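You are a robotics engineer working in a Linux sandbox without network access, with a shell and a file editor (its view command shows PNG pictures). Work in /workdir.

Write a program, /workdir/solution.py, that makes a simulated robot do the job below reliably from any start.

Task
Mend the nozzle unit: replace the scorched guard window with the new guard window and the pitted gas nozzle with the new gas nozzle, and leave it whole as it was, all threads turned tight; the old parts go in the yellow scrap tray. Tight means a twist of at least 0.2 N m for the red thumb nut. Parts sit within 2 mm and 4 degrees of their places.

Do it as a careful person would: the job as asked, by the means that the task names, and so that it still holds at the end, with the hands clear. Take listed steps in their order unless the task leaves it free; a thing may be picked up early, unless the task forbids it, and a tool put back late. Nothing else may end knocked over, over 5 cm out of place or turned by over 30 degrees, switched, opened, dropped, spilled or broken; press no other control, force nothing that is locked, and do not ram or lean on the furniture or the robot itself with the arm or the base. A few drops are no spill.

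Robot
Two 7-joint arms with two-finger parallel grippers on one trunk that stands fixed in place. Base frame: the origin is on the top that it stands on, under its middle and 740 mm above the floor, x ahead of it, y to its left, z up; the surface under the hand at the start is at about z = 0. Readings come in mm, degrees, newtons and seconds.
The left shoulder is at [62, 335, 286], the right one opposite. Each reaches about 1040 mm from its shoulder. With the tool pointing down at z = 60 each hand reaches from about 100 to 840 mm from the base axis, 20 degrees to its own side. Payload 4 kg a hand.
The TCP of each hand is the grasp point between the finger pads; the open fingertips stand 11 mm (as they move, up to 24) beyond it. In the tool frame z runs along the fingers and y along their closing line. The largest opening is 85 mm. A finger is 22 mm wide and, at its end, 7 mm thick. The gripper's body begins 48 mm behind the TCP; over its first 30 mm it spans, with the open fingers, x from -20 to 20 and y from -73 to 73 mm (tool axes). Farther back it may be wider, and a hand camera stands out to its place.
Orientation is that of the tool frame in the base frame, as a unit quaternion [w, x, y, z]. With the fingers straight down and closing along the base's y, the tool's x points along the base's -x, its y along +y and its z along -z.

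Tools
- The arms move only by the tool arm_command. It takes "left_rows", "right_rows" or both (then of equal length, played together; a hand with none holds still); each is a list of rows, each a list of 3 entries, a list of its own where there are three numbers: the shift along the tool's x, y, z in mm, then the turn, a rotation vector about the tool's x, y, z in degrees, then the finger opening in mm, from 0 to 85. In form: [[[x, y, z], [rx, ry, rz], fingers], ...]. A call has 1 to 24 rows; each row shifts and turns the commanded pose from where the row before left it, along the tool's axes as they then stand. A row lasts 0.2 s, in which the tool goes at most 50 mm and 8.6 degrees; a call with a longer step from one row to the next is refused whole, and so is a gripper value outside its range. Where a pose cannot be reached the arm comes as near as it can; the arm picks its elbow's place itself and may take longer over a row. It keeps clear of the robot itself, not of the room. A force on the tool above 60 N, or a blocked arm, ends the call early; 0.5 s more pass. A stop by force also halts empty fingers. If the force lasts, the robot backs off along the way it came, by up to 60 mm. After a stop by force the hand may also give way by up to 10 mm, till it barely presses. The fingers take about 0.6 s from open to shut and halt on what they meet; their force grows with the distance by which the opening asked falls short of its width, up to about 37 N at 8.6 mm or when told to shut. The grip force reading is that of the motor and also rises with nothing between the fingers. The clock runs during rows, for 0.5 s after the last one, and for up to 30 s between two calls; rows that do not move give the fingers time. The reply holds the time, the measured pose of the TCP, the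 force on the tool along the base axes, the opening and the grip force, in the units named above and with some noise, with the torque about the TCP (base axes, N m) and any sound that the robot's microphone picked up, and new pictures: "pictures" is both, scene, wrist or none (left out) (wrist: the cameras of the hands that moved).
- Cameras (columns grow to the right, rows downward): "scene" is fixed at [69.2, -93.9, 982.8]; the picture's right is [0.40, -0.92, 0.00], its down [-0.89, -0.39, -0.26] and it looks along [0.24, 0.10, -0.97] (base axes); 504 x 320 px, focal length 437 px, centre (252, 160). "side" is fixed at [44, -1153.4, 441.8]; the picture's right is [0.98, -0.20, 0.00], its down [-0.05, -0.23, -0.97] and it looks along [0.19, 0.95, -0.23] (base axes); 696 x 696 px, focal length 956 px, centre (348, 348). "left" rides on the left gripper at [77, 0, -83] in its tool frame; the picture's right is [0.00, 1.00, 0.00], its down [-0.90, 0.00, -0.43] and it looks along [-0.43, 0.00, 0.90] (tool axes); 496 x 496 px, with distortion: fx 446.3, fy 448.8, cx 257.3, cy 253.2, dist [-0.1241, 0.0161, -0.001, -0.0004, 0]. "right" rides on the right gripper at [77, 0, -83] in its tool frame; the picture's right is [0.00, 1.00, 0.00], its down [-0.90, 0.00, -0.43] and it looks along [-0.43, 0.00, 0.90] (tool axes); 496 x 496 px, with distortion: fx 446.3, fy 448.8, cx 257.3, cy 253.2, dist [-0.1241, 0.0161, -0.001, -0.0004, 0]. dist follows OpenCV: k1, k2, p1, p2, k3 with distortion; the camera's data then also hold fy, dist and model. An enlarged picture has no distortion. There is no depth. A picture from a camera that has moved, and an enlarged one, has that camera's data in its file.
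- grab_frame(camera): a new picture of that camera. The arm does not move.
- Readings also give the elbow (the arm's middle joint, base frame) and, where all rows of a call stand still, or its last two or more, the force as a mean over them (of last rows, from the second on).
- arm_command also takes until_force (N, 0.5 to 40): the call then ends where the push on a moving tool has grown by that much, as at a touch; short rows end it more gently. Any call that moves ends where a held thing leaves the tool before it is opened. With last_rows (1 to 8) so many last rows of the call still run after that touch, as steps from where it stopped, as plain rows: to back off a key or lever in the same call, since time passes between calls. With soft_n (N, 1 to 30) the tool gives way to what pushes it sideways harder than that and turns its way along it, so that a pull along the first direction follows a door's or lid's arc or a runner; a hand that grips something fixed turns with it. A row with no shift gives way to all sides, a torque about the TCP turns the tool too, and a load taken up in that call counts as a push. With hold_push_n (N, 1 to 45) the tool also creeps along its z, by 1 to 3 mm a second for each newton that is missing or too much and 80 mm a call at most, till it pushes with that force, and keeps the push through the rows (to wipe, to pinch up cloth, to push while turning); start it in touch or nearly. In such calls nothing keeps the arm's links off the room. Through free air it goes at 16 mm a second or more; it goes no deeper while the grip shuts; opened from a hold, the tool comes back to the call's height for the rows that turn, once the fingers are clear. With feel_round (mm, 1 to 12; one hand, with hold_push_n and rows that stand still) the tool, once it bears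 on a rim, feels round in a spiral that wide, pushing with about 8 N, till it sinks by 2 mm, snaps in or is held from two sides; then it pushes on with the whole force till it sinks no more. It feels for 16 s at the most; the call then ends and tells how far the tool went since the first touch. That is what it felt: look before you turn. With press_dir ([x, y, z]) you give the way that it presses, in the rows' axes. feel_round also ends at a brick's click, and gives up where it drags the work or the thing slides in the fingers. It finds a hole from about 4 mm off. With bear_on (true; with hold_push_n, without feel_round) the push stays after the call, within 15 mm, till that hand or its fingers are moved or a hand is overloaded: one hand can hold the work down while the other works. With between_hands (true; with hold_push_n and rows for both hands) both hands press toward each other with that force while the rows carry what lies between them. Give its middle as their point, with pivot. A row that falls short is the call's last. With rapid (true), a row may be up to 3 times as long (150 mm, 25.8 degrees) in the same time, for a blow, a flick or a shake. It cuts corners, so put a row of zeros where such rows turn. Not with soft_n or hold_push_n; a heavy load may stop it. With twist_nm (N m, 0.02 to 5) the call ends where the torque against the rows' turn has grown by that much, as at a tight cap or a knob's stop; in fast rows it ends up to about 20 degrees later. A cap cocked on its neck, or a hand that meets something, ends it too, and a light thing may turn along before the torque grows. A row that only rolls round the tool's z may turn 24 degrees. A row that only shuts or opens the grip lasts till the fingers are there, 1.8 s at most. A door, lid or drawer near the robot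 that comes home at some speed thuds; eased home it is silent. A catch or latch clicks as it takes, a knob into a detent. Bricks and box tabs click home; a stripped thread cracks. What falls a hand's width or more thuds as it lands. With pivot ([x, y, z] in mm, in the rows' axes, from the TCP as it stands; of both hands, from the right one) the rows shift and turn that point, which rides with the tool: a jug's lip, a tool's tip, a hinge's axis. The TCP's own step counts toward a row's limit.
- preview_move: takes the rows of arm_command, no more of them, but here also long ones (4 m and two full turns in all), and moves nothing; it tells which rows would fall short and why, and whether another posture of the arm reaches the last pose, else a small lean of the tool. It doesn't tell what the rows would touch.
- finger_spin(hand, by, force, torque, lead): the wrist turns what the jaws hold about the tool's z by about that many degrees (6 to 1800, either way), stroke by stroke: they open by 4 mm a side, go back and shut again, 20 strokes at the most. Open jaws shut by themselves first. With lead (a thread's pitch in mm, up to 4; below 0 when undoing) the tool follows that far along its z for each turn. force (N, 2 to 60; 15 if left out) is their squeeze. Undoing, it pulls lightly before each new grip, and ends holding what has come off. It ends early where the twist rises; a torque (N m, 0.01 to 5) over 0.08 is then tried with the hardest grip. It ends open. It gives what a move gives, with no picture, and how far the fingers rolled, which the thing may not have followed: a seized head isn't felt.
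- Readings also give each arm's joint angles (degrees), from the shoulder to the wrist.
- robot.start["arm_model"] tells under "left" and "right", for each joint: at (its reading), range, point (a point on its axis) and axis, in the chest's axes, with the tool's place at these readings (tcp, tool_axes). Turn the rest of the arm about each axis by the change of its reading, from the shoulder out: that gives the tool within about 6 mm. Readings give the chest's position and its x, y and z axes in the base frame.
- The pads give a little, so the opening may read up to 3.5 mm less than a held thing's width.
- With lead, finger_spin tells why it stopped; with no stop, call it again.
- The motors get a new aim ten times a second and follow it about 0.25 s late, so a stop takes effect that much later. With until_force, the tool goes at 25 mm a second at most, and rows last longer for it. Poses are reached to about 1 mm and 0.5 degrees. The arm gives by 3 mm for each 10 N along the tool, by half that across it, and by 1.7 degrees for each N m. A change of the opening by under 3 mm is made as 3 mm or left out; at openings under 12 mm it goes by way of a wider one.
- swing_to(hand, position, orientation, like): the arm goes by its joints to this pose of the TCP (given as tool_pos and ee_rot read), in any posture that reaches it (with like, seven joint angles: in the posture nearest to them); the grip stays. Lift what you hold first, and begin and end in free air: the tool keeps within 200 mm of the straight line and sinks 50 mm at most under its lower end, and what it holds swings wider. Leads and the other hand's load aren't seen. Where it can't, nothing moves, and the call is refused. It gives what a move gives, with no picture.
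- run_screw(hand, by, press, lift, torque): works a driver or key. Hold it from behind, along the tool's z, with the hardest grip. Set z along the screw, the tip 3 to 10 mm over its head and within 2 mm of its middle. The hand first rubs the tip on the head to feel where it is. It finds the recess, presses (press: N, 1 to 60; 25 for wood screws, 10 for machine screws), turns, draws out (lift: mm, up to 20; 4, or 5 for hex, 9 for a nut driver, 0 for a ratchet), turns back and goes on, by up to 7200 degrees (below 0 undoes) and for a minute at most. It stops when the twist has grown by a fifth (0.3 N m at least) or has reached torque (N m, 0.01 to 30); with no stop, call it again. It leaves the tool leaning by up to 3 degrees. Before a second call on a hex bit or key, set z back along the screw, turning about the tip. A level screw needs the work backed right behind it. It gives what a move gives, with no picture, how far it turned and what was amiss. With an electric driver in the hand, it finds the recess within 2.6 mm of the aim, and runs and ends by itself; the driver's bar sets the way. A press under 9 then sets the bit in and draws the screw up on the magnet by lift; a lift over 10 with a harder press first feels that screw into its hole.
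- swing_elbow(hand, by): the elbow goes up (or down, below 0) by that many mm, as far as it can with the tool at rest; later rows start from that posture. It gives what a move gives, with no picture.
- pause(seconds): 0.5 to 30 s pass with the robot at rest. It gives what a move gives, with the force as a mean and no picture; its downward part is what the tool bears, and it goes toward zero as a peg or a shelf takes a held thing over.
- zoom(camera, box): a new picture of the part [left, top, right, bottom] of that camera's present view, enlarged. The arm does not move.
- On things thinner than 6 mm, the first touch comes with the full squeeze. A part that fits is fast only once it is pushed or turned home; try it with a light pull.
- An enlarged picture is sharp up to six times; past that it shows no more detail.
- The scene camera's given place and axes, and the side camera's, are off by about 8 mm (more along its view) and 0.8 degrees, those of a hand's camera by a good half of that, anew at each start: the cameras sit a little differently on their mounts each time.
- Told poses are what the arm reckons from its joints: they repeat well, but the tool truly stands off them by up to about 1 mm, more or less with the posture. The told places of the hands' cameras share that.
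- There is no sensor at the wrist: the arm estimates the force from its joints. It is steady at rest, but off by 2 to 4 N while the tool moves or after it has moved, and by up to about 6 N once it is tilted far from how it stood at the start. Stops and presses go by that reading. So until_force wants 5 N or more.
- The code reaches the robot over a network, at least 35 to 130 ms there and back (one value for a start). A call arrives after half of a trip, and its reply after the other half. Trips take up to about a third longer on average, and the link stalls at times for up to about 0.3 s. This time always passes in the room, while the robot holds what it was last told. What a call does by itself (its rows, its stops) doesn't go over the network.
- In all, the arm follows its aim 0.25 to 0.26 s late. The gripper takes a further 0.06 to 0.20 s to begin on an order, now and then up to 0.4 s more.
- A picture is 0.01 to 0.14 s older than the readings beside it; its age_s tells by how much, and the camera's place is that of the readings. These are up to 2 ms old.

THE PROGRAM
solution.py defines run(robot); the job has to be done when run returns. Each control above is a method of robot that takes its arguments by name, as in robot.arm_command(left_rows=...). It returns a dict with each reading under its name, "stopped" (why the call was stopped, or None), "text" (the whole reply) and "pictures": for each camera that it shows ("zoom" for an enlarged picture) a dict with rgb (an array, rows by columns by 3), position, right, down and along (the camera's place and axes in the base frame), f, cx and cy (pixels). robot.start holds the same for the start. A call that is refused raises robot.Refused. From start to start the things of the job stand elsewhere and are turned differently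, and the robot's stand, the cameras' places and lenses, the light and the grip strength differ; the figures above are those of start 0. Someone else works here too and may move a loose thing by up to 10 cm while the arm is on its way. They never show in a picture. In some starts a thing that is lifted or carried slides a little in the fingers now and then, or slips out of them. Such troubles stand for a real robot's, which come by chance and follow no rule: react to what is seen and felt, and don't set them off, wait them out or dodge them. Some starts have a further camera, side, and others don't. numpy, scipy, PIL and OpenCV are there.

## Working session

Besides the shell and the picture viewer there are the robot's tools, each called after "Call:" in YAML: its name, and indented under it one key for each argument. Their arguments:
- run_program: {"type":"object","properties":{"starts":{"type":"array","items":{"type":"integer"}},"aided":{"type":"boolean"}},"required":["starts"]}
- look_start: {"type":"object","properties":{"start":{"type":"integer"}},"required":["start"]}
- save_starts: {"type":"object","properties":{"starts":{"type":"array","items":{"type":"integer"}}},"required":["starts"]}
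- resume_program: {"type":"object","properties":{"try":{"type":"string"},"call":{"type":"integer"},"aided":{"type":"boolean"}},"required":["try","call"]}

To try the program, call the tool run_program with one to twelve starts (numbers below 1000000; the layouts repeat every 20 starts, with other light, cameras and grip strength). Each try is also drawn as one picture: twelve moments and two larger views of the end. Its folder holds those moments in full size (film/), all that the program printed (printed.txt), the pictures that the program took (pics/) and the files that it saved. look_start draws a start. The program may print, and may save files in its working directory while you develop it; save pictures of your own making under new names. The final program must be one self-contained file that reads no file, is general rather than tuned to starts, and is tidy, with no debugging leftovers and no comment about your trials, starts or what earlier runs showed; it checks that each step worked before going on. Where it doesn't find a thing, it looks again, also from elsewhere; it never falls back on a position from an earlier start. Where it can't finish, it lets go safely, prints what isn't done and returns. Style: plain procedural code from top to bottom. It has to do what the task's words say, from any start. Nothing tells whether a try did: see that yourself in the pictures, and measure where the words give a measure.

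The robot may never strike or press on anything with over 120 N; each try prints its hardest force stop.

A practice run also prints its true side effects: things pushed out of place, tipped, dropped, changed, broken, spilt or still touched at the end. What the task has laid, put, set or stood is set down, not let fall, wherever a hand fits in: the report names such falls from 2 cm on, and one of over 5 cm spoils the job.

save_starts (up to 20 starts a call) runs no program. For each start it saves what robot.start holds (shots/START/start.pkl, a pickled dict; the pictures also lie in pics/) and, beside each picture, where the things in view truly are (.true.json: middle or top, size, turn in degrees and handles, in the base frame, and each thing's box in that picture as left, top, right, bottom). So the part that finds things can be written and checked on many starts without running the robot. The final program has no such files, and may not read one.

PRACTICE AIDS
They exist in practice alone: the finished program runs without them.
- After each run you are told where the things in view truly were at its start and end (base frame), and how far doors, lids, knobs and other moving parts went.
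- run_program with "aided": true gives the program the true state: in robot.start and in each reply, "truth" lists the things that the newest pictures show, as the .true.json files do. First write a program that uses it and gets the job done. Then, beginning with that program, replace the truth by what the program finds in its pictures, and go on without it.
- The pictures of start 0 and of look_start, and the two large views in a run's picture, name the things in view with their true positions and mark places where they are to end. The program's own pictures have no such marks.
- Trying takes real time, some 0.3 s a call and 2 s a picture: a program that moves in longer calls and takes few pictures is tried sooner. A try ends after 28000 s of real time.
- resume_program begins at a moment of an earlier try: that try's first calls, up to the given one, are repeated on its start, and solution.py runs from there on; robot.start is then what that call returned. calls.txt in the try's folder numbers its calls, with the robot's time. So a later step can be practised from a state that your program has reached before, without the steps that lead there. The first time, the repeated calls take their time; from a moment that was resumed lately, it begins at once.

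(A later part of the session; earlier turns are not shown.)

View /workdir/dev/scenes0.png

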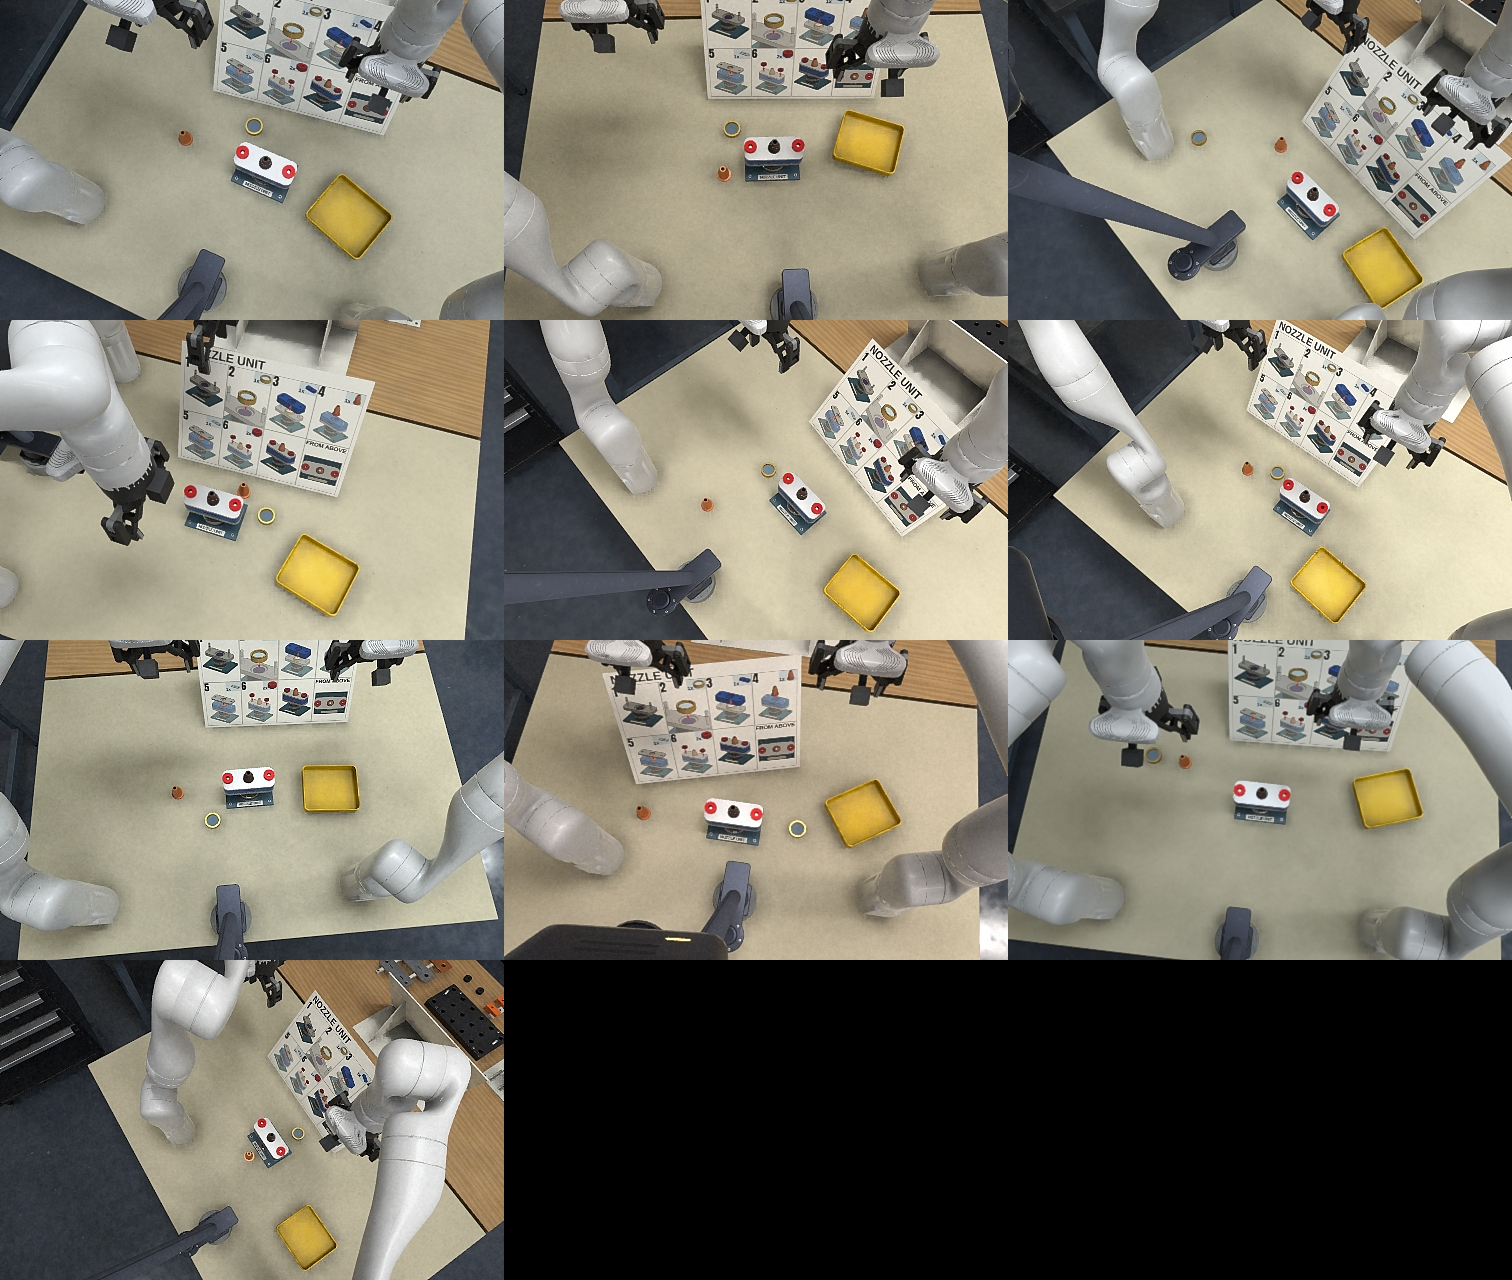

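View /workdir/dev/scenes1.png

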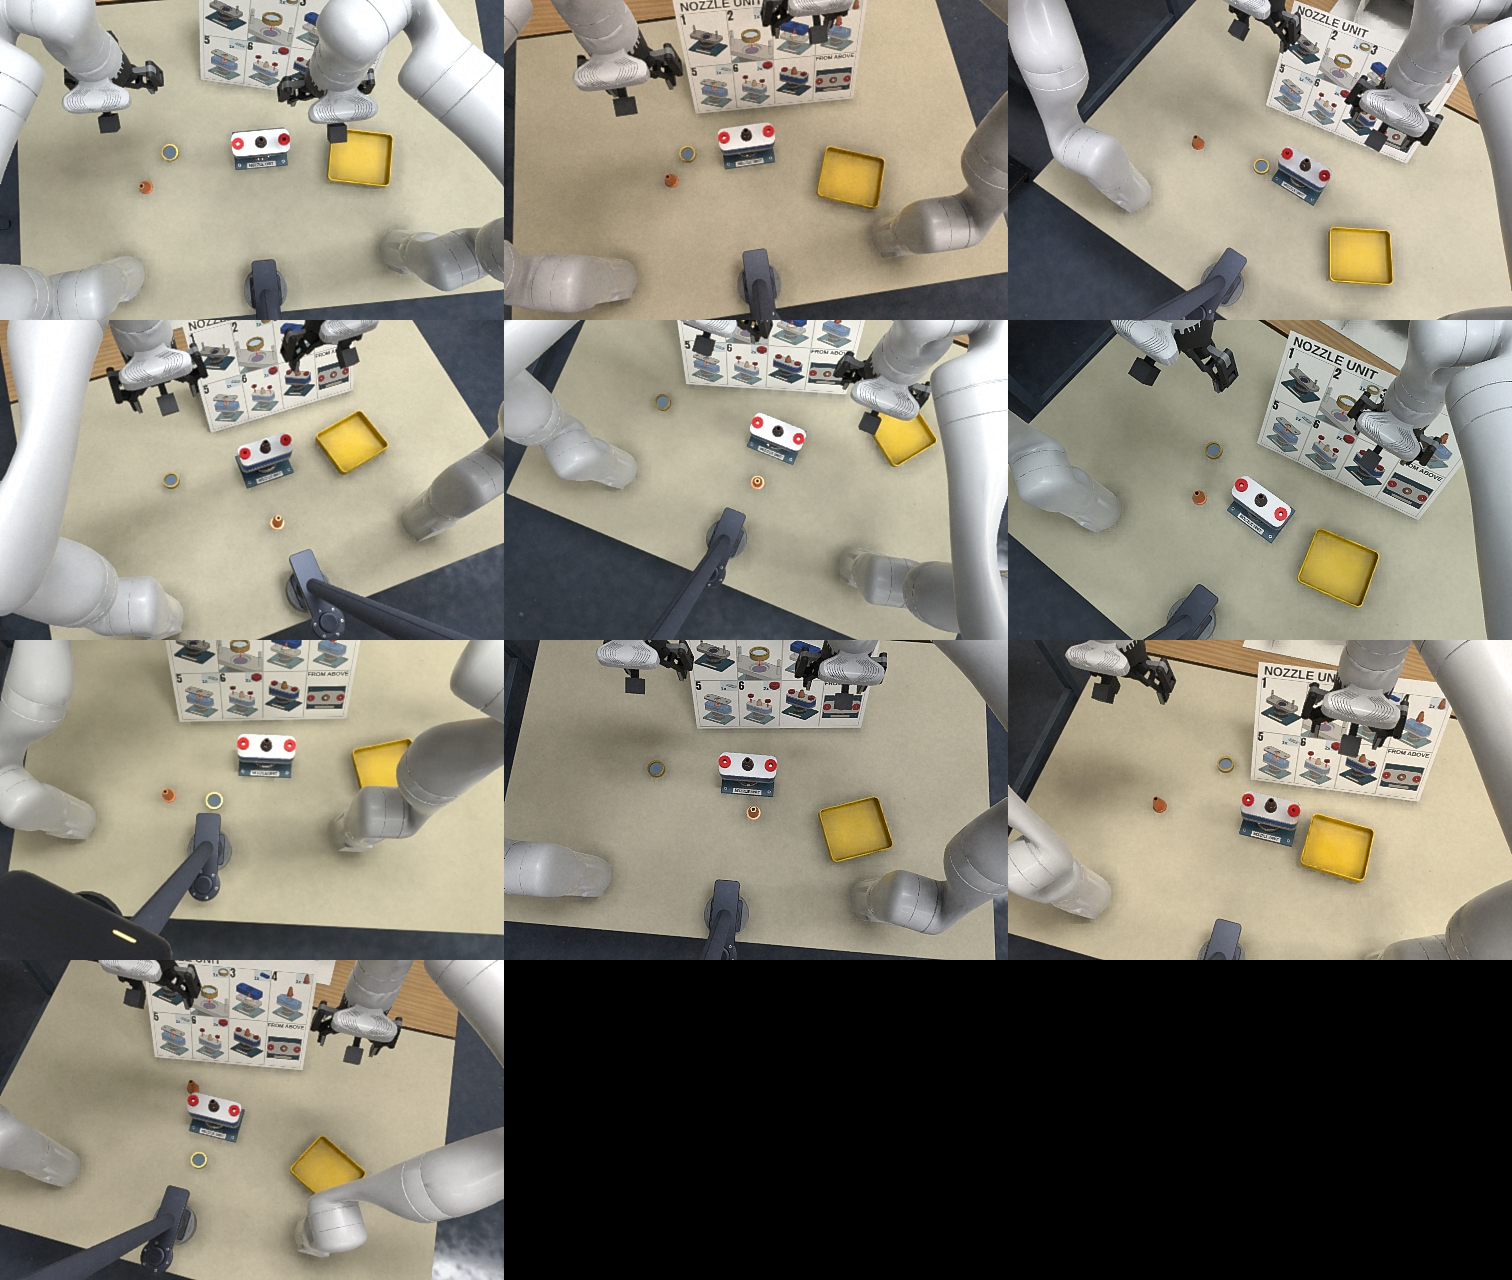

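```bash
cd /workdir; cat > solution.py <<'E'
import numpy as np
def run(robot):
    print(robot.start.keys())
    print([m for m in dir(robot) if not m.startswith('_')])
    for box in ([450,235,696,480],[440,330,640,530],[470,250,590,370],[570,270,690,390],[300,360,440,500]):
        r=robot.zoom(camera='side',box=box)
        print(r['text'])
        print({k:(v if k!='rgb' else v.shape) for k,v in r['pictures']['zoom'].items()})
    r=robot.zoom(camera='scene',box=[210,0,400,140])
    print({k:(v if k!='rgb' else v.shape) for k,v in r['pictures']['zoom'].items()})
    r=robot.zoom(camera='scene',box=[225,135,305,215])
    r=robot.zoom(camera='left',box=[0,190,300,490])
    r=robot.zoom(camera='right',box=[160,160,496,496])
    print({k:(v if k!='rgb' else v.shape) for k,v in r['pictures']['zoom'].items()})
E
```

```text
(no output)
```

Call:
run_program:
  starts: [0]
  aided: true

```text
start 0: the program ran to its end; ended at 1 s after 9 calls; force stops 0; side effects: none; picture: runs/002_start0/film.png
truly, at the start (base frame, mm): new guard window middle [378.0, 48.0, 7.0], turned -26.0 degrees; cross jet block middle [285.0, -20.0, 79.0], turned -90.0 degrees; new gas nozzle middle [287.0, 184.0, 24.0], turned -98.0 degrees; nozzle retainer middle [285.0, -20.0, 95.0], turned -90.0 degrees; red thumb nut middle [285.0, 32.0, 106.0], turned -90.0 degrees; red thumb nut middle [285.0, -72.0, 106.0], turned -90.0 degrees; pitted gas nozzle middle [285.0, -20.0, 110.0], turned -90.0 degrees; yellow scrap tray top [267.0, -229.0, 4.0], turned -108.0 degrees; nozzle unit leaflet middle [548.0, -19.0, 133.0], turned -82.0 degrees; yellow scrap tray middle [267.0, -229.0, 15.0], turned -108.0 degrees
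truly, at the end (base frame, mm): new guard window middle [378.0, 48.0, 7.0], turned -26.0 degrees; cross jet block middle [285.0, -20.0, 79.0], turned -90.0 degrees; new gas nozzle middle [287.0, 184.0, 24.0], turned -98.0 degrees; nozzle retainer middle [285.0, -20.0, 95.0], turned -90.0 degrees; red thumb nut middle [285.0, 32.0, 106.0], turned -90.0 degrees; red thumb nut middle [285.0, -72.0, 106.0], turned -90.0 degrees; pitted gas nozzle middle [285.0, -20.0, 110.0], turned -90.0 degrees; yellow scrap tray top [267.0, -229.0, 4.0], turned -108.0 degrees; nozzle unit leaflet middle [548.0, -19.0, 133.0], turned -82.0 degrees; yellow scrap tray middle [267.0, -229.0, 15.0], turned -108.0 degrees
dict_keys(['stopped', 'text', 't', 'left_tool_pos', 'left_ee_rot', 'left_force', 'left_wrist_torque', 'left_opening', 'left_finger_force', 'left_joint angles', 'left_elbow', 'right_tool_pos', 'right_ee_rot', 'right_force', 'right_wrist_torque', 'right_opening', 'right_finger_force', 'right_joint angles', 'right_elbow', 'chest position', 'chest axes', 'truth', 'pictures', 'arm_model'])
['Refused', 'start']
2.83 times; it has an f, cx and cy of its own
{'position': array([   44. , -1153.4,   441.8]), 'right': array([ 0.9804, -0.1972,  0.    ]), 'down': array([-0.0461, -0.2294, -0.9722]), 'along': array([ 0.1917,  0.9532, -0.2339]), 'f': 2705.1, 'cx': -288.6, 'cy': 321.1, 'age_s': 0.056, 'rgb': (696, 696, 3)}
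3.48 times; it has an f, cx and cy of its own
{'position': array([   44. , -1153.4,   441.8]), 'right': array([ 0.9804, -0.1972,  0.    ]), 'down': array([-0.0461, -0.2294, -0.9722]), 'along': array([ 0.1917,  0.9532, -0.2339]), 'f': 3327.3, 'cx': -320.2, 'cy': 62.6, 'age_s': 0.033, 'rgb': (696, 696, 3)}
5.80 times; it has an f, cx and cy of its own
{'position': array([   44. , -1153.4,   441.8]), 'right': array([ 0.9804, -0.1972,  0.    ]), 'down': array([-0.0461, -0.2294, -0.9722]), 'along': array([ 0.1917,  0.9532, -0.2339]), 'f': 5545.5, 'cx': -707.6, 'cy': 568.4, 'age_s': 0.056, 'rgb': (696, 696, 3)}
5.80 times; it has an f, cx and cy of its own
{'position': array([   44. , -1153.4,   441.8]), 'right': array([ 0.9804, -0.1972,  0.    ]), 'down': array([-0.0461, -0.2294, -0.9722]), 'along': array([ 0.1917,  0.9532, -0.2339]), 'f': 5545.5, 'cx': -1287.6, 'cy': 452.4, 'age_s': 0.033, 'rgb': (696, 696, 3)}
4.97 times; it has an f, cx and cy of its own
{'position': array([   44. , -1153.4,   441.8]), 'right': array([ 0.9804, -0.1972,  0.    ]), 'down': array([-0.0461, -0.2294, -0.9722]), 'along': array([ 0.1917,  0.9532, -0.2339]), 'f': 4753.3, 'cx': 238.6, 'cy': -59.7, 'age_s': 0.056, 'rgb': (696, 696, 3)}
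{'position': array([ 69.2, -93.9, 982.8]), 'right': array([ 0.3989, -0.917 ,  0.    ]), 'down': array([-0.8852, -0.3851, -0.2609]), 'along': array([ 0.2392,  0.1041, -0.9654]), 'f': 998.5, 'cx': 130.9, 'cy': 365.7, 'age_s': 0.047, 'rgb': (320, 504, 3)}
{'position': array([ 355.1, -158.2,  394.7]), 'right': array([-7.0e-04,  1.0e+00, -1.1e-03]), 'down': array([0.9026, 0.0011, 0.4305]), 'along': array([ 4.305e-01, -7.000e-04, -9.026e-01]), 'f': 613.0, 'cx': 139.8, 'cy': 134.1, 'age_s': 0.053, 'rgb': (496, 496, 3)}
```

```bash
cd /workdir; ls -R runs/002_start0; cat runs/002_start0/calls.txt; python3 -c "
from PIL import Image
import glob
fs=sorted(glob.glob('runs/002_start0/pics/*zoom*.png'))
print(fs)
W=Image.new('RGB',(696*2,696*2))
for j,i in enumerate([0,1,2,4]): W.paste(Image.open(fs[i]),((j%2)*696,(j//2)*696))
W.save('dev/a.png')
W=Image.new('RGB',(1008,820))
W.paste(Image.open(fs[5]),(0,0));W.paste(Image.open(fs[6]),(504,0));W.paste(Image.open(fs[7]).rotate(180),(0,320));W.paste(Image.open(fs[8]).rotate(180),(504,320))
W.save('dev/b.png')
"
```

```text
runs/002_start0:
calls.txt
film
film.png
pics
printed.txt
solution.py

runs/002_start0/film:
00_0s.png
01_0s.png
02_0s.png
03_0s.png
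04_0s.png
05_0s.png
06_1s.png
07_1s.png
08_1s.png
09_1s.png
10_1s.png
11_1s.png

runs/002_start0/pics:
000_left.json
000_left.png
000_right.json
000_right.png
000_scene.json
000_scene.png
000_side.json
000_side.png
001_zoom.json
001_zoom.png
002_zoom.json
002_zoom.png
003_zoom.json
003_zoom.png
004_zoom.json
004_zoom.png
005_zoom.json
005_zoom.png
006_zoom.json
006_zoom.png
007_zoom.json
007_zoom.png
008_zoom.json
008_zoom.png
009_zoom.json
009_zoom.png
1 0.1 s zoom
2 0.2 s zoom
3 0.3 s zoom
4 0.4 s zoom
5 0.5 s zoom
6 0.6 s zoom
7 0.7 s zoom
8 0.8 s zoom
9 0.9 s zoom
['runs/002_start0/pics/001_zoom.png', 'runs/002_start0/pics/002_zoom.png', 'runs/002_start0/pics/003_zoom.png', 'runs/002_start0/pics/004_zoom.png', 'runs/002_start0/pics/005_zoom.png', 'runs/002_start0/pics/006_zoom.png', 'runs/002_start0/pics/007_zoom.png', 'runs/002_start0/pics/008_zoom.png', 'runs/002_start0/pics/009_zoom.png']
```

View /workdir/dev/a.png

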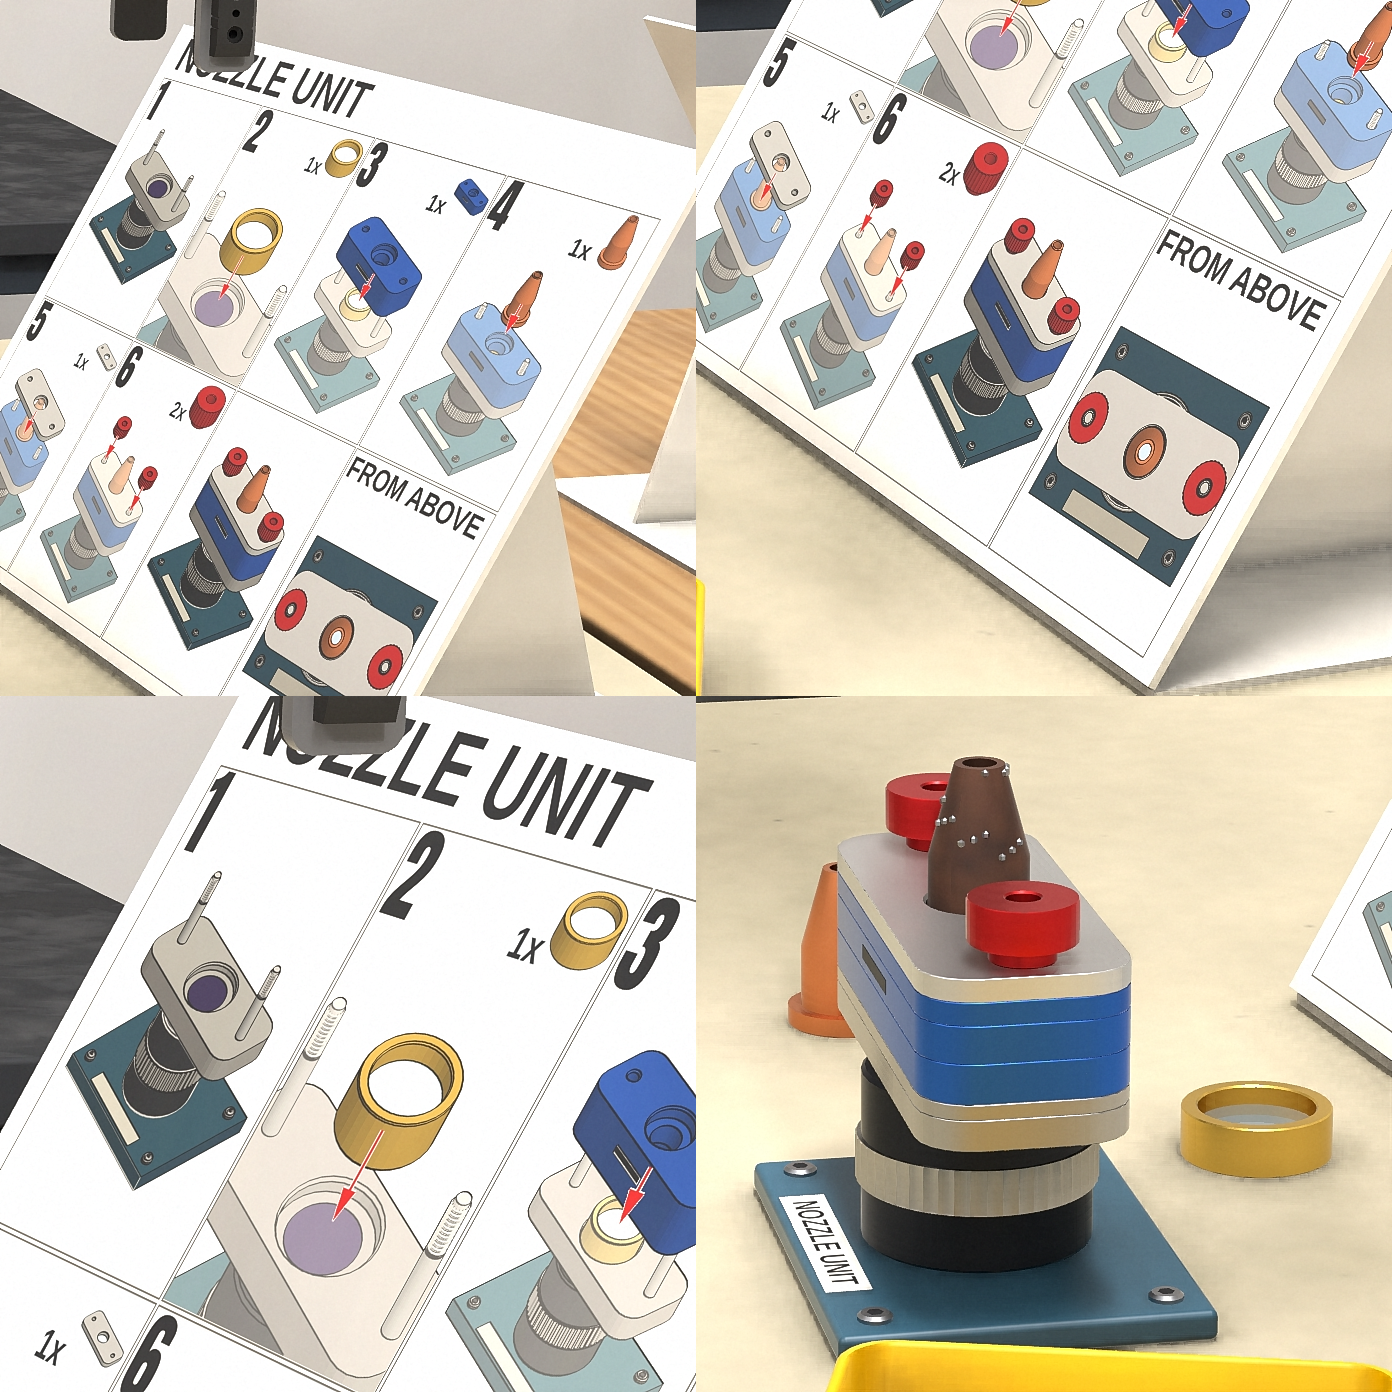

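View /workdir/dev/b.png

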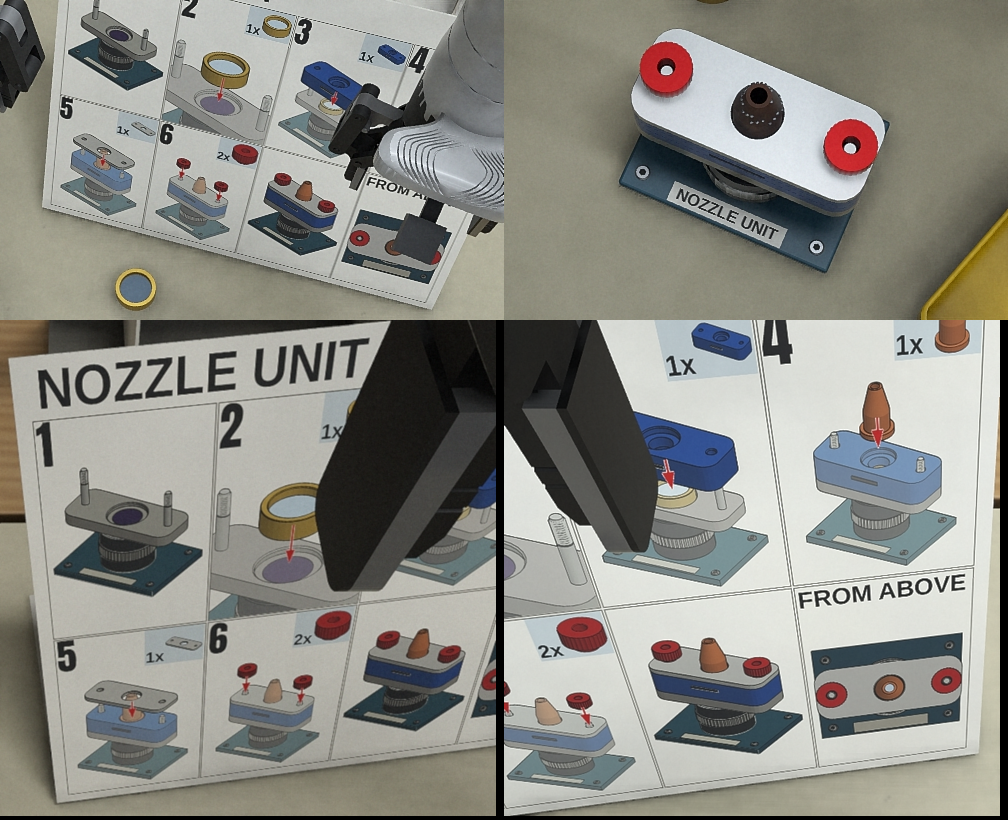

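```bash
cd /workdir; cat > dev/lib0.py <<'E'
import numpy as np, pickle, time
from scipy.spatial.transform import Rotation as Rot
np.set_printoptions(precision=2,suppress=True,linewidth=200)
S={}
def quatR(q): return Rot.from_quat([q[1],q[2],q[3],q[0]]).as_matrix()
def down(a):
    a=np.radians(a); return np.array([[np.cos(a),np.sin(a),0],[np.sin(a),-np.cos(a),0],[0,0,-1.]])
def init(robot):
    S['robot']=robot; S['r']=robot.start; S['open']={h:min(85,robot.start[h+'_opening']) for h in('left','right')}
def pose(h):
    r=S['r']; return np.array(r[h+'_tool_pos'],float),quatR(r[h+'_ee_rot'])
def head(R): return np.degrees(np.arctan2(R[1,0],R[0,0]))
def show(h,tag=''):
    r=S['r']; p,R=pose(h)
    print(f"[{tag}] t={r['t']} {h} p={p} hd={head(R):.2f} z={R[:2,2]*57.3} F={r[h+'_force']} T={r[h+'_wrist_torque']} op={r[h+'_opening']} ff={r[h+'_finger_force']} q={r[h+'_joint angles']} el={r[h+'_elbow']} stop={r['stopped']}")
def extra(r):
    L=[l for l in r['text'].split('\n') if not l.startswith(('left_','right_','chest','t:'))]
    if L: print('   TEXT:',' | '.join(L))
def call(name,**k):
    t=time.time()
    r=getattr(S['robot'],name)(**k)
    if 'left_tool_pos' in r: S['r']=r
    extra(r) if name not in('zoom',) else None
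    return r
def move(h,p,a=None,op=None,step=40,turn=None,tag='',**k):
    p0,R0=pose(h)
    if op is not None: S['open'][h]=op
    op=S['open'][h]
    R1=R0 if a is None else down(a)
    rv=Rot.from_matrix(R0.T@R1).as_rotvec()
    n=int(max(1,np.ceil(np.linalg.norm(p-p0)/step),np.ceil(np.degrees(np.linalg.norm(rv))/8)))
    rows=[];R=R0
    for i in range(n):
        rows.append([list(R.T@((p-p0)/n)),list(np.degrees(rv)/n),op]); R=R@Rot.from_rotvec(rv/n).as_matrix()
    rows=[[[float(x) for x in a],[float(x) for x in b],float(c)] for a,b,c in rows]
    for i in range(0,n,24):
        r=call('arm_command',**{h+'_rows':rows[i:i+24]},**k)
    show(h,tag); print('      err',pose(h)[0]-p)
    return r
def grip(h,op,n=1,**k):
    S['open'][h]=op
    r=call('arm_command',**{h+'_rows':[[[0,0,0],[0,0,0],op]]*n},**k); show(h,f'grip {op}'); return r
def sidezoom(p,half=80,cam='side'):
    c=S['cams'][cam]; d=np.array(p)-c['position']; z=d@c['along']
    u=c['cx']+c['f']*(d@c['right'])/z; v=c['cy']+c['f']*(d@c['down'])/z; s=half*c['f']/z
    return call('zoom',camera=cam,box=[int(u-s),int(v-s),int(u+s),int(v+s)])
def truth(r=None):
    r=r or S['r']
    for t in r.get('truth',[]) if isinstance(r.get('truth'),list) else r.get('truth',{}).get('things',[]):
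        if 'leaflet' in t['name'] or 'tray' in t['name']: continue
        print('      T',t['name'],t.get('centre'),t.get('yaw'),t.get('tilt'),t.get('foot_top_z'))
E
cat > dev/e1.py <<'E'
def run(robot):
    init(robot); S['cams']=robot.start['pictures']
    print(robot.start['truth'])
    h='right'
    move('left',np.array([300,420,400.]),180)
    move(h,np.array([285,-72,300.]),180)
    move(h,np.array([285,-72,200.]),180,pictures='both')
    sidezoom([265,-72,300],160)
    move(h,np.array([285,-72,200.]),90,pictures='wrist')
    sidezoom([285,-72,300],160)
    for op in (85,70,55,42,27,10,0):
        grip(h,op,pictures='wrist')
        sidezoom([285,-72,240],90)
    grip(h,40)
    r=robot.preview_move(right_rows=[[[0,0,100],[0,0,0],40],[[0,0,0],[0,0,170],40],[[500,0,0],[0,0,0],40]])
    print(r)
    move(h,np.array([285,-72,150.]),90,pictures='wrist')
    move(h,np.array([285,-72,125.]),90,step=10,pictures='wrist',until_force=8)
    sidezoom([285,-72,120],50)
    r=call('finger_spin',hand=h,by=-360,force=25,lead=-1.25); show(h,'spin'); print(r.keys())
    r=sidezoom([285,-72,120],50); truth(r)
    r=call('finger_spin',hand=h,by=-1800,force=25,lead=-1.25); show(h,'spin')
    r=sidezoom([285,-72,120],50); truth(r)
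E
cat dev/lib0.py dev/e1.py > solution.py
```

```text
(no output)
```

Call:
run_program:
  starts: [0]
  aided: true

```text
start 0: the program ran to its end; ended at 117 s after 29 calls; force stops 0; side effects: none; picture: runs/003_start0/film.png
truly, at the start (base frame, mm): new guard window middle [378.0, 48.0, 7.0], turned -26.0 degrees; cross jet block middle [285.0, -20.0, 79.0], turned -90.0 degrees; new gas nozzle middle [287.0, 184.0, 24.0], turned -98.0 degrees; nozzle retainer middle [285.0, -20.0, 95.0], turned -90.0 degrees; red thumb nut middle [285.0, 32.0, 106.0], turned -90.0 degrees; red thumb nut middle [285.0, -72.0, 106.0], turned -90.0 degrees; pitted gas nozzle middle [285.0, -20.0, 110.0], turned -90.0 degrees; yellow scrap tray top [267.0, -229.0, 4.0], turned -108.0 degrees; nozzle unit leaflet middle [548.0, -19.0, 133.0], turned -82.0 degrees; yellow scrap tray middle [267.0, -229.0, 15.0], turned -108.0 degrees
truly, at the end (base frame, mm): new guard window middle [378.0, 48.0, 7.0], turned -26.0 degrees; cross jet block middle [285.0, -20.0, 79.0], turned -90.0 degrees; new gas nozzle middle [287.0, 184.0, 24.0], turned -98.0 degrees; nozzle retainer middle [285.0, -20.0, 95.0], turned -90.0 degrees; red thumb nut middle [285.0, 32.0, 106.0], turned -90.0 degrees; red thumb nut middle [285.0, -72.0, 110.0], turned -80.0 degrees; pitted gas nozzle middle [285.0, -20.0, 110.0], turned -90.0 degrees; yellow scrap tray top [267.0, -229.0, 4.0], turned -108.0 degrees; yellow scrap tray middle [267.0, -229.0, 15.0], turned -108.0 degrees; nozzle unit leaflet middle [548.0, -19.0, 133.0], turned -82.0 degrees
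 [0.0, 265.0]}], 'pictures': {}}
   TEXT: right joints allow a turn about the tool's z of: [300.0, -210.0]
[] t=18.5 right p=[284.6 -72.3 149. ] hd=89.84 z=[-0.08  0.08] F=[0.6, -0.9, 2.1] T=[0.06, 0.01, 0.18] op=40.0 ff=0.0 q=[27.8, 19.8, -26.4, 118.5, 12.2, 44.3, 28.3] el=[187.0, -270.1, 683.0] stop=None
      err [-0.4 -0.3 -1. ]
   TEXT: right joints allow a turn about the tool's z of: [290.0, -210.0]
[] t=20.1 right p=[285.5 -71.9 125.4] hd=90.49 z=[-0.08  0.08] F=[1.6, 1.5, 1.0] T=[-0.3, 0.18, 0.04] op=40.0 ff=0.1 q=[29.1, 22.7, -25.1, 120.3, 14.6, 39.9, 26.7] el=[202.9, -257.9, 675.2] stop=None
      err [0.5 0.1 0.4]
   TEXT: fingers rolled: -360.0 | strokes: 3
[spin] t=48.0 right p=[285.1 -71.7 126.3] hd=-89.68 z=[ 0.41 -0.08] F=[0.6, 1.2, 1.5] T=[-0.13, 0.0, 0.07] op=41.1 ff=0.0 q=[0.8, 44.3, -75.3, 119.5, 52.1, 59.7, 166.8] el=[350.0, -336.0, 591.0] stop=None
dict_keys(['stopped', 'text', 't', 'left_tool_pos', 'left_ee_rot', 'left_force', 'left_mean force', 'left_wrist_torque', 'left_opening', 'left_finger_force', 'left_joint angles', 'left_elbow', 'right_tool_pos', 'right_ee_rot', 'right_force', 'right_mean force', 'right_wrist_torque', 'right_opening', 'right_finger_force', 'right_joint angles', 'right_elbow', 'chest position', 'chest axes', 'fingers rolled', 'strokes', 'truth', 'pictures'])
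      T new guard window [378.0, 48.0, 7.0] -26.0 0 [0.0, 14.0]
      T cross jet block [285.0, -20.0, 79.0] -90.0 0 [66.0, 92.0]
      T new gas nozzle [287.0, 184.0, 24.0] -98.0 0 [0.0, 48.0]
      T nozzle retainer [285.0, -20.0, 95.0] -90.0 0 [92.0, 98.0]
      T red thumb nut [285.0, 32.0, 106.0] -90.0 0 [98.0, 114.0]
      T red thumb nut [285.0, -72.0, 107.0] -90.0 0 [99.0, 115.0]
      T pitted gas nozzle [285.0, -20.0, 110.0] -90.0 0 [86.0, 134.0]
   TEXT: fingers rolled: -730.0 | strokes: 5
[spin] t=117.3 right p=[285.5 -72.8 128.9] hd=-79.86 z=[0.07 0.09] F=[0.8, 0.5, 1.6] T=[-0.05, 0.05, 0.08] op=41.1 ff=0.1 q=[-0.9, 48.3, -80.5, 119.4, 55.0, 64.2, 173.4] el=[369.9, -346.1, 570.0] stop=None
      T new guard window [378.0, 48.0, 7.0] -26.0 0 [0.0, 14.0]
      T cross jet block [285.0, -20.0, 79.0] -90.0 0 [66.0, 92.0]
      T new gas nozzle [287.0, 184.0, 24.0] -98.0 0 [0.0, 48.0]
      T nozzle retainer [285.0, -20.0, 95.0] -90.0 0 [92.0, 98.0]
      T red thumb nut [285.0, 32.0, 106.0] -90.0 0 [98.0, 114.0]
      T red thumb nut [285.0, -72.0, 110.0] -80.0 0 [102.0, 118.0]
      T pitted gas nozzle [285.0, -20.0, 110.0] -90.0 0 [86.0, 134.0]
```

```bash
cd /workdir; cut -c1-700 runs/003_start0/printed.txt | grep -v "^      T" | tail -n +2 | head -70; cat runs/003_start0/calls.txt | tr '\n' ';'; ls runs/003_start0/pics | grep png | tr '\n' ' '
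cat > dev/mont.py <<'E'
import sys,glob
from PIL import Image,ImageDraw
out=sys.argv[1]; cols=int(sys.argv[2]); size=int(sys.argv[3]); fs=sys.argv[4:]
rows=(len(fs)+cols-1)//cols
W=Image.new('RGB',(cols*size,rows*size))
for j,f in enumerate(fs):
    im=Image.open(f).convert('RGB'); s=size/max(im.size); im=im.resize((int(im.size[0]*s),int(im.size[1]*s)),Image.LANCZOS)
    ImageDraw.Draw(im).text((3,3),f.split('/')[-1],fill=(255,0,255))
    W.paste(im,((j%cols)*size,(j//cols)*size))
W.save(out)
E
```

```text
   TEXT: left joints allow a turn about the tool's z of: [40.0, -360.0]
[] t=2.3 left p=[300.4 420.4 399.7] hd=180.00 z=[ 0.   -0.34] F=[-0.1, -1.1, 0.8] T=[0.07, 0.05, 0.07] op=85.1 ff=0.0 q=[56.9, -20.6, 52.8, 97.9, 15.9, 94.6, 175.3] el=[-11.0, 454.0, 681.9] stop=None
      err [ 0.4  0.4 -0.3]
   TEXT: right joints allow a turn about the tool's z of: [300.0, -110.0]
[] t=4.1 right p=[284.7 -72.3 300.1] hd=-180.00 z=[ 0.11 -0.11] F=[1.1, 0.0, 0.6] T=[0.02, 0.11, 0.03] op=85.1 ff=0.0 q=[5.0, 10.4, -51.3, 100.6, 8.6, 73.0, 121.7] el=[131.9, -332.0, 701.0] stop=None
      err [-0.3 -0.3  0.1]
   TEXT: right joints allow a turn about the tool's z of: [310.0, -120.0]
[] t=5.2 right p=[284.3 -71.3 199.6] hd=180.00 z=[-0.11 -0.11] F=[1.2, 1.5, 0.5] T=[-0.2, 0.09, 0.12] op=85.1 ff=0.1 q=[10.8, 18.7, -48.1, 112.9, 16.8, 55.6, 112.9] el=[190.0, -313.0, 686.0] stop=None
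      err [-0.7  0.7 -0.4]
   TEXT: right joints allow a turn about the tool's z of: [220.0, -210.0]
[] t=8.3 right p=[285.4 -72.2 199.3] hd=89.68 z=[0.   0.16] F=[1.5, -0.4, 1.0] T=[0.05, 0.17, 0.02] op=85.1 ff=0.1 q=[25.4, 14.5, -28.0, 113.7, 8.3, 53.6, 32.2] el=[155.1, -290.9, 694.1] stop=None
      err [ 0.4 -0.2 -0.7]
   TEXT: right joints allow a turn about the tool's z of: [220.0, -210.0]
[grip 85] t=9.2 right p=[285.5 -72.3 199.3] hd=89.84 z=[0.   0.16] F=[1.5, -0.4, 1.0] T=[0.05, 0.19, 0.04] op=85.1 ff=0.1 q=[25.4, 14.5, -28.1, 113.7, 8.3, 53.6, 32.3] el=[155.1, -292.0, 694.0] stop=None
   TEXT: right joints allow a turn about the tool's z of: [220.0, -210.0]
[grip 70] t=10.3 right p=[285.5 -72.3 199.3] hd=89.84 z=[0.   0.16] F=[1.5, -0.5, 1.0] T=[0.06, 0.18, 0.02] op=70.0 ff=0.0 q=[25.4, 14.5, -28.1, 113.7, 8.3, 53.6, 32.3] el=[155.1, -292.0, 694.0] stop=None
   TEXT: right joints allow a turn about the tool's z of: [220.0, -210.0]
[grip 55] t=11.4 right p=[285.5 -72.3 199.3] hd=89.84 z=[0.   0.16] F=[1.6, -0.5, 1.0] T=[0.03, 0.19, 0.02] op=55.2 ff=0.2 q=[25.4, 14.5, -28.1, 113.7, 8.3, 53.6, 32.3] el=[155.1, -292.0, 694.0] stop=None
   TEXT: right joints allow a turn about the tool's z of: [220.0, -210.0]
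[grip 42] t=12.5 right p=[285.5 -72.3 199.2] hd=89.84 z=[0.   0.16] F=[1.5, -0.5, 1.0] T=[0.04, 0.18, 0.02] op=42.0 ff=0.1 q=[25.4, 14.5, -28.1, 113.7, 8.3, 53.6, 32.3] el=[155.1, -292.0, 694.0] stop=None
   TEXT: right joints allow a turn about the tool's z of: [220.0, -210.0]
[grip 27] t=13.6 right p=[285.5 -72.3 200.1] hd=89.84 z=[0.   0.16] F=[1.2, -0.1, 1.1] T=[0.06, 0.09, -0.01] op=27.3 ff=0.0 q=[25.3, 14.4, -28.1, 113.6, 8.2, 53.8, 32.4] el=[155.1, -292.0, 694.0] stop=None
   TEXT: right joints allow a turn about the tool's z of: [220.0, -210.0]
[grip 10] t=14.8 right p=[285.5 -72.3 200.1] hd=89.84 z=[0.   0.16] F=[1.2, 0.0, 1.0] T=[0.07, 0.08, 0.0] op=9.9 ff=0.1 q=[25.3, 14.4, -28.1, 113.6, 8.2, 53.8, 32.4] el=[155.1, -292.0, 694.0] stop=None
   TEXT: right joints allow a turn about the tool's z of: [220.0, -210.0]
[grip 0] t=16.1 right p=[285.5 -72.3 200.1] hd=89.84 z=[0.   0.16] F=[1.2, 0.0, 1.1] T=[0.05, 0.07, -0.01] op=0.0 ff=28.0 q=[25.3, 14.4, -28.1, 113.6, 8.2, 53.8, 32.4] el=[155.1, -292.0, 694.0] stop=None
   TEXT: right joints allow a turn about the tool's z of: [220.0, -210.0]
[grip 40] t=17.4 right p=[285.5 -72.3 200.1] hd=89.84 z=[0.   0.16] F=[1.1, -0.1, 1.2] T=[0.05, 0.04, -0.02] op=40.0 ff=0.0 q=[25.3, 14.4, -28.1, 113.6, 8.2, 53.8, 32.4] el=[155.1, -292.0, 694.0] stop=None
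{'stopped': None, 'text': 'every row is in reach', 'every row is in reach': '', 'truth': [{'name': 'new guard window', 'centre': [378.0, 48.0, 7.0], 'size': [42.0, 42.0, 14.0], 'yaw': -26.0, 'tilt': 0, 'foot_top_z': [0.0, 14.0]}, {'name': 'cross jet block', 'centre': [285.0, -20.0, 79.0], 'size': [132.0, 54.0, 26.0], 'yaw': -90.0, 'tilt': 0, 'foot_top_z': [66.0, 92.0]}, {'name': 'new gas nozzle', 'centre': [287.0, 184.0, 24.0], 'size': [34.0, 34.0, 48.0], 'yaw': -98.0, 'tilt': 0, 'foot_top_z': [0.0, 48.0]}, {'name': 'nozzle retainer', 'centre': [285.0, -20.0, 95.0], 'size': [132.0, 54.0, 6.0], 'yaw': -90.0, 'tilt': 0, 'foot_top_z': [92.0, 98.0]}, {'name': 'red thumb nut', 'centre': [285.0, 3
   TEXT: right joints allow a turn about the tool's z of: [300.0, -210.0]
[] t=18.5 right p=[284.6 -72.3 149. ] hd=89.84 z=[-0.08  0.08] F=[0.6, -0.9, 2.1] T=[0.06, 0.01, 0.18] op=40.0 ff=0.0 q=[27.8, 19.8, -26.4, 118.5, 12.2, 44.3, 28.3] el=[187.0, -270.1, 683.0] stop=None
      err [-0.4 -0.3 -1. ]
   TEXT: right joints allow a turn about the tool's z of: [290.0, -210.0]
[] t=20.1 right p=[285.5 -71.9 125.4] hd=90.49 z=[-0.08  0.08] F=[1.6, 1.5, 1.0] T=[-0.3, 0.18, 0.04] op=40.0 ff=0.1 q=[29.1, 22.7, -25.1, 120.3, 14.6, 39.9, 26.7] el=[202.9, -257.9, 675.2] stop=None
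      err [0.5 0.1 0.4]
   TEXT: fingers rolled: -360.0 | strokes: 3
[spin] t=48.0 right p=[285.1 -71.7 126.3] hd=-89.68 z=[ 0.41 -0.08] F=[0.6, 1.2, 1.5] T=[-0.13, 0.0, 0.07] op=41.1 ff=0.0 q=[0.8, 44.3, -75.3, 119.5, 52.1, 59.7, 166.8] el=[350.0, -336.0, 591.0] stop=None
dict_keys(['stopped', 'text', 't', 'left_tool_pos', 'left_ee_rot', 'left_force', 'left_mean force', 'left_wrist_torque', 'left_opening', 'left_finger_force', 'left_joint angles', 'left_elbow', 'right_tool_pos', 'right_ee_rot', 'right_force', 'right_mean force', 'right_wrist_torque', 'right_opening', 'right_finger_force', 'right_joint angles', 'right_elbow', 'chest position', 'chest axes', 'fingers rolled', 'strokes', 'truth', 'pictures'])
   TEXT: fingers rolled: -730.0 | strokes: 5
[spin] t=117.3 right p=[285.5 -72.8 128.9] hd=-79.86 z=[0.07 0.09] F=[0.8, 0.5, 1.6] T=[-0.05, 0.05, 0.08] op=41.1 ff=0.1 q=[-0.9, 48.3, -80.5, 119.4, 55.0, 64.2, 173.4] el=[369.9, -346.1, 570.0] stop=None
1 2.3 s arm_command;2 4.1 s arm_command;3 5.2 s arm_command;4 5.3 s zoom;5 8.3 s arm_command;6 8.4 s zoom;7 9.2 s arm_command;8 9.3 s zoom;9 10.3 s arm_command;10 10.4 s zoom;11 11.4 s arm_command;12 11.5 s zoom;13 12.5 s arm_command;14 12.6 s zoom;15 13.6 s arm_command;16 13.7 s zoom;17 14.8 s arm_command;18 14.9 s zoom;19 16.1 s arm_command;20 16.2 s zoom;21 17.4 s arm_command;22 17.5 s preview_move;23 18.5 s arm_command;24 20.1 s arm_command;25 20.2 s zoom;26 48.0 s finger_spin;27 48.0 s zoom;28 117.3 s finger_spin;29 117.4 s zoom;000_left.png 000_right.png 000_scene.png 000_side.png 003_right.png 003_scene.png 004_zoom.png 005_right.png 006_zoom.png 007_right.png 008_zoom.png 009_right.png 011_zoom.png 012_right.png 013_zoom.png 014_right.png 015_zoom.png 016_right.png 017_zoom.png 018_right.png 019_zoom.png 020_right.png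 022_zoom.png 025_right.png 026_right.png 027_zoom.png 030_zoom.png 033_zoom.png 
```

```bash
cd /workdir; P=runs/003_start0/pics; python3 dev/mont.py dev/a.png 3 480 $P/004_zoom.png $P/006_zoom.png $P/008_zoom.png $P/013_zoom.png $P/017_zoom.png $P/022_zoom.png $P/027_zoom.png $P/030_zoom.png $P/033_zoom.png;  python3 dev/mont.py dev/b.png 3 496 $P/003_right.png $P/005_right.png $P/016_right.png $P/020_right.png $P/025_right.png $P/026_right.png
```

```text
(no output)
```

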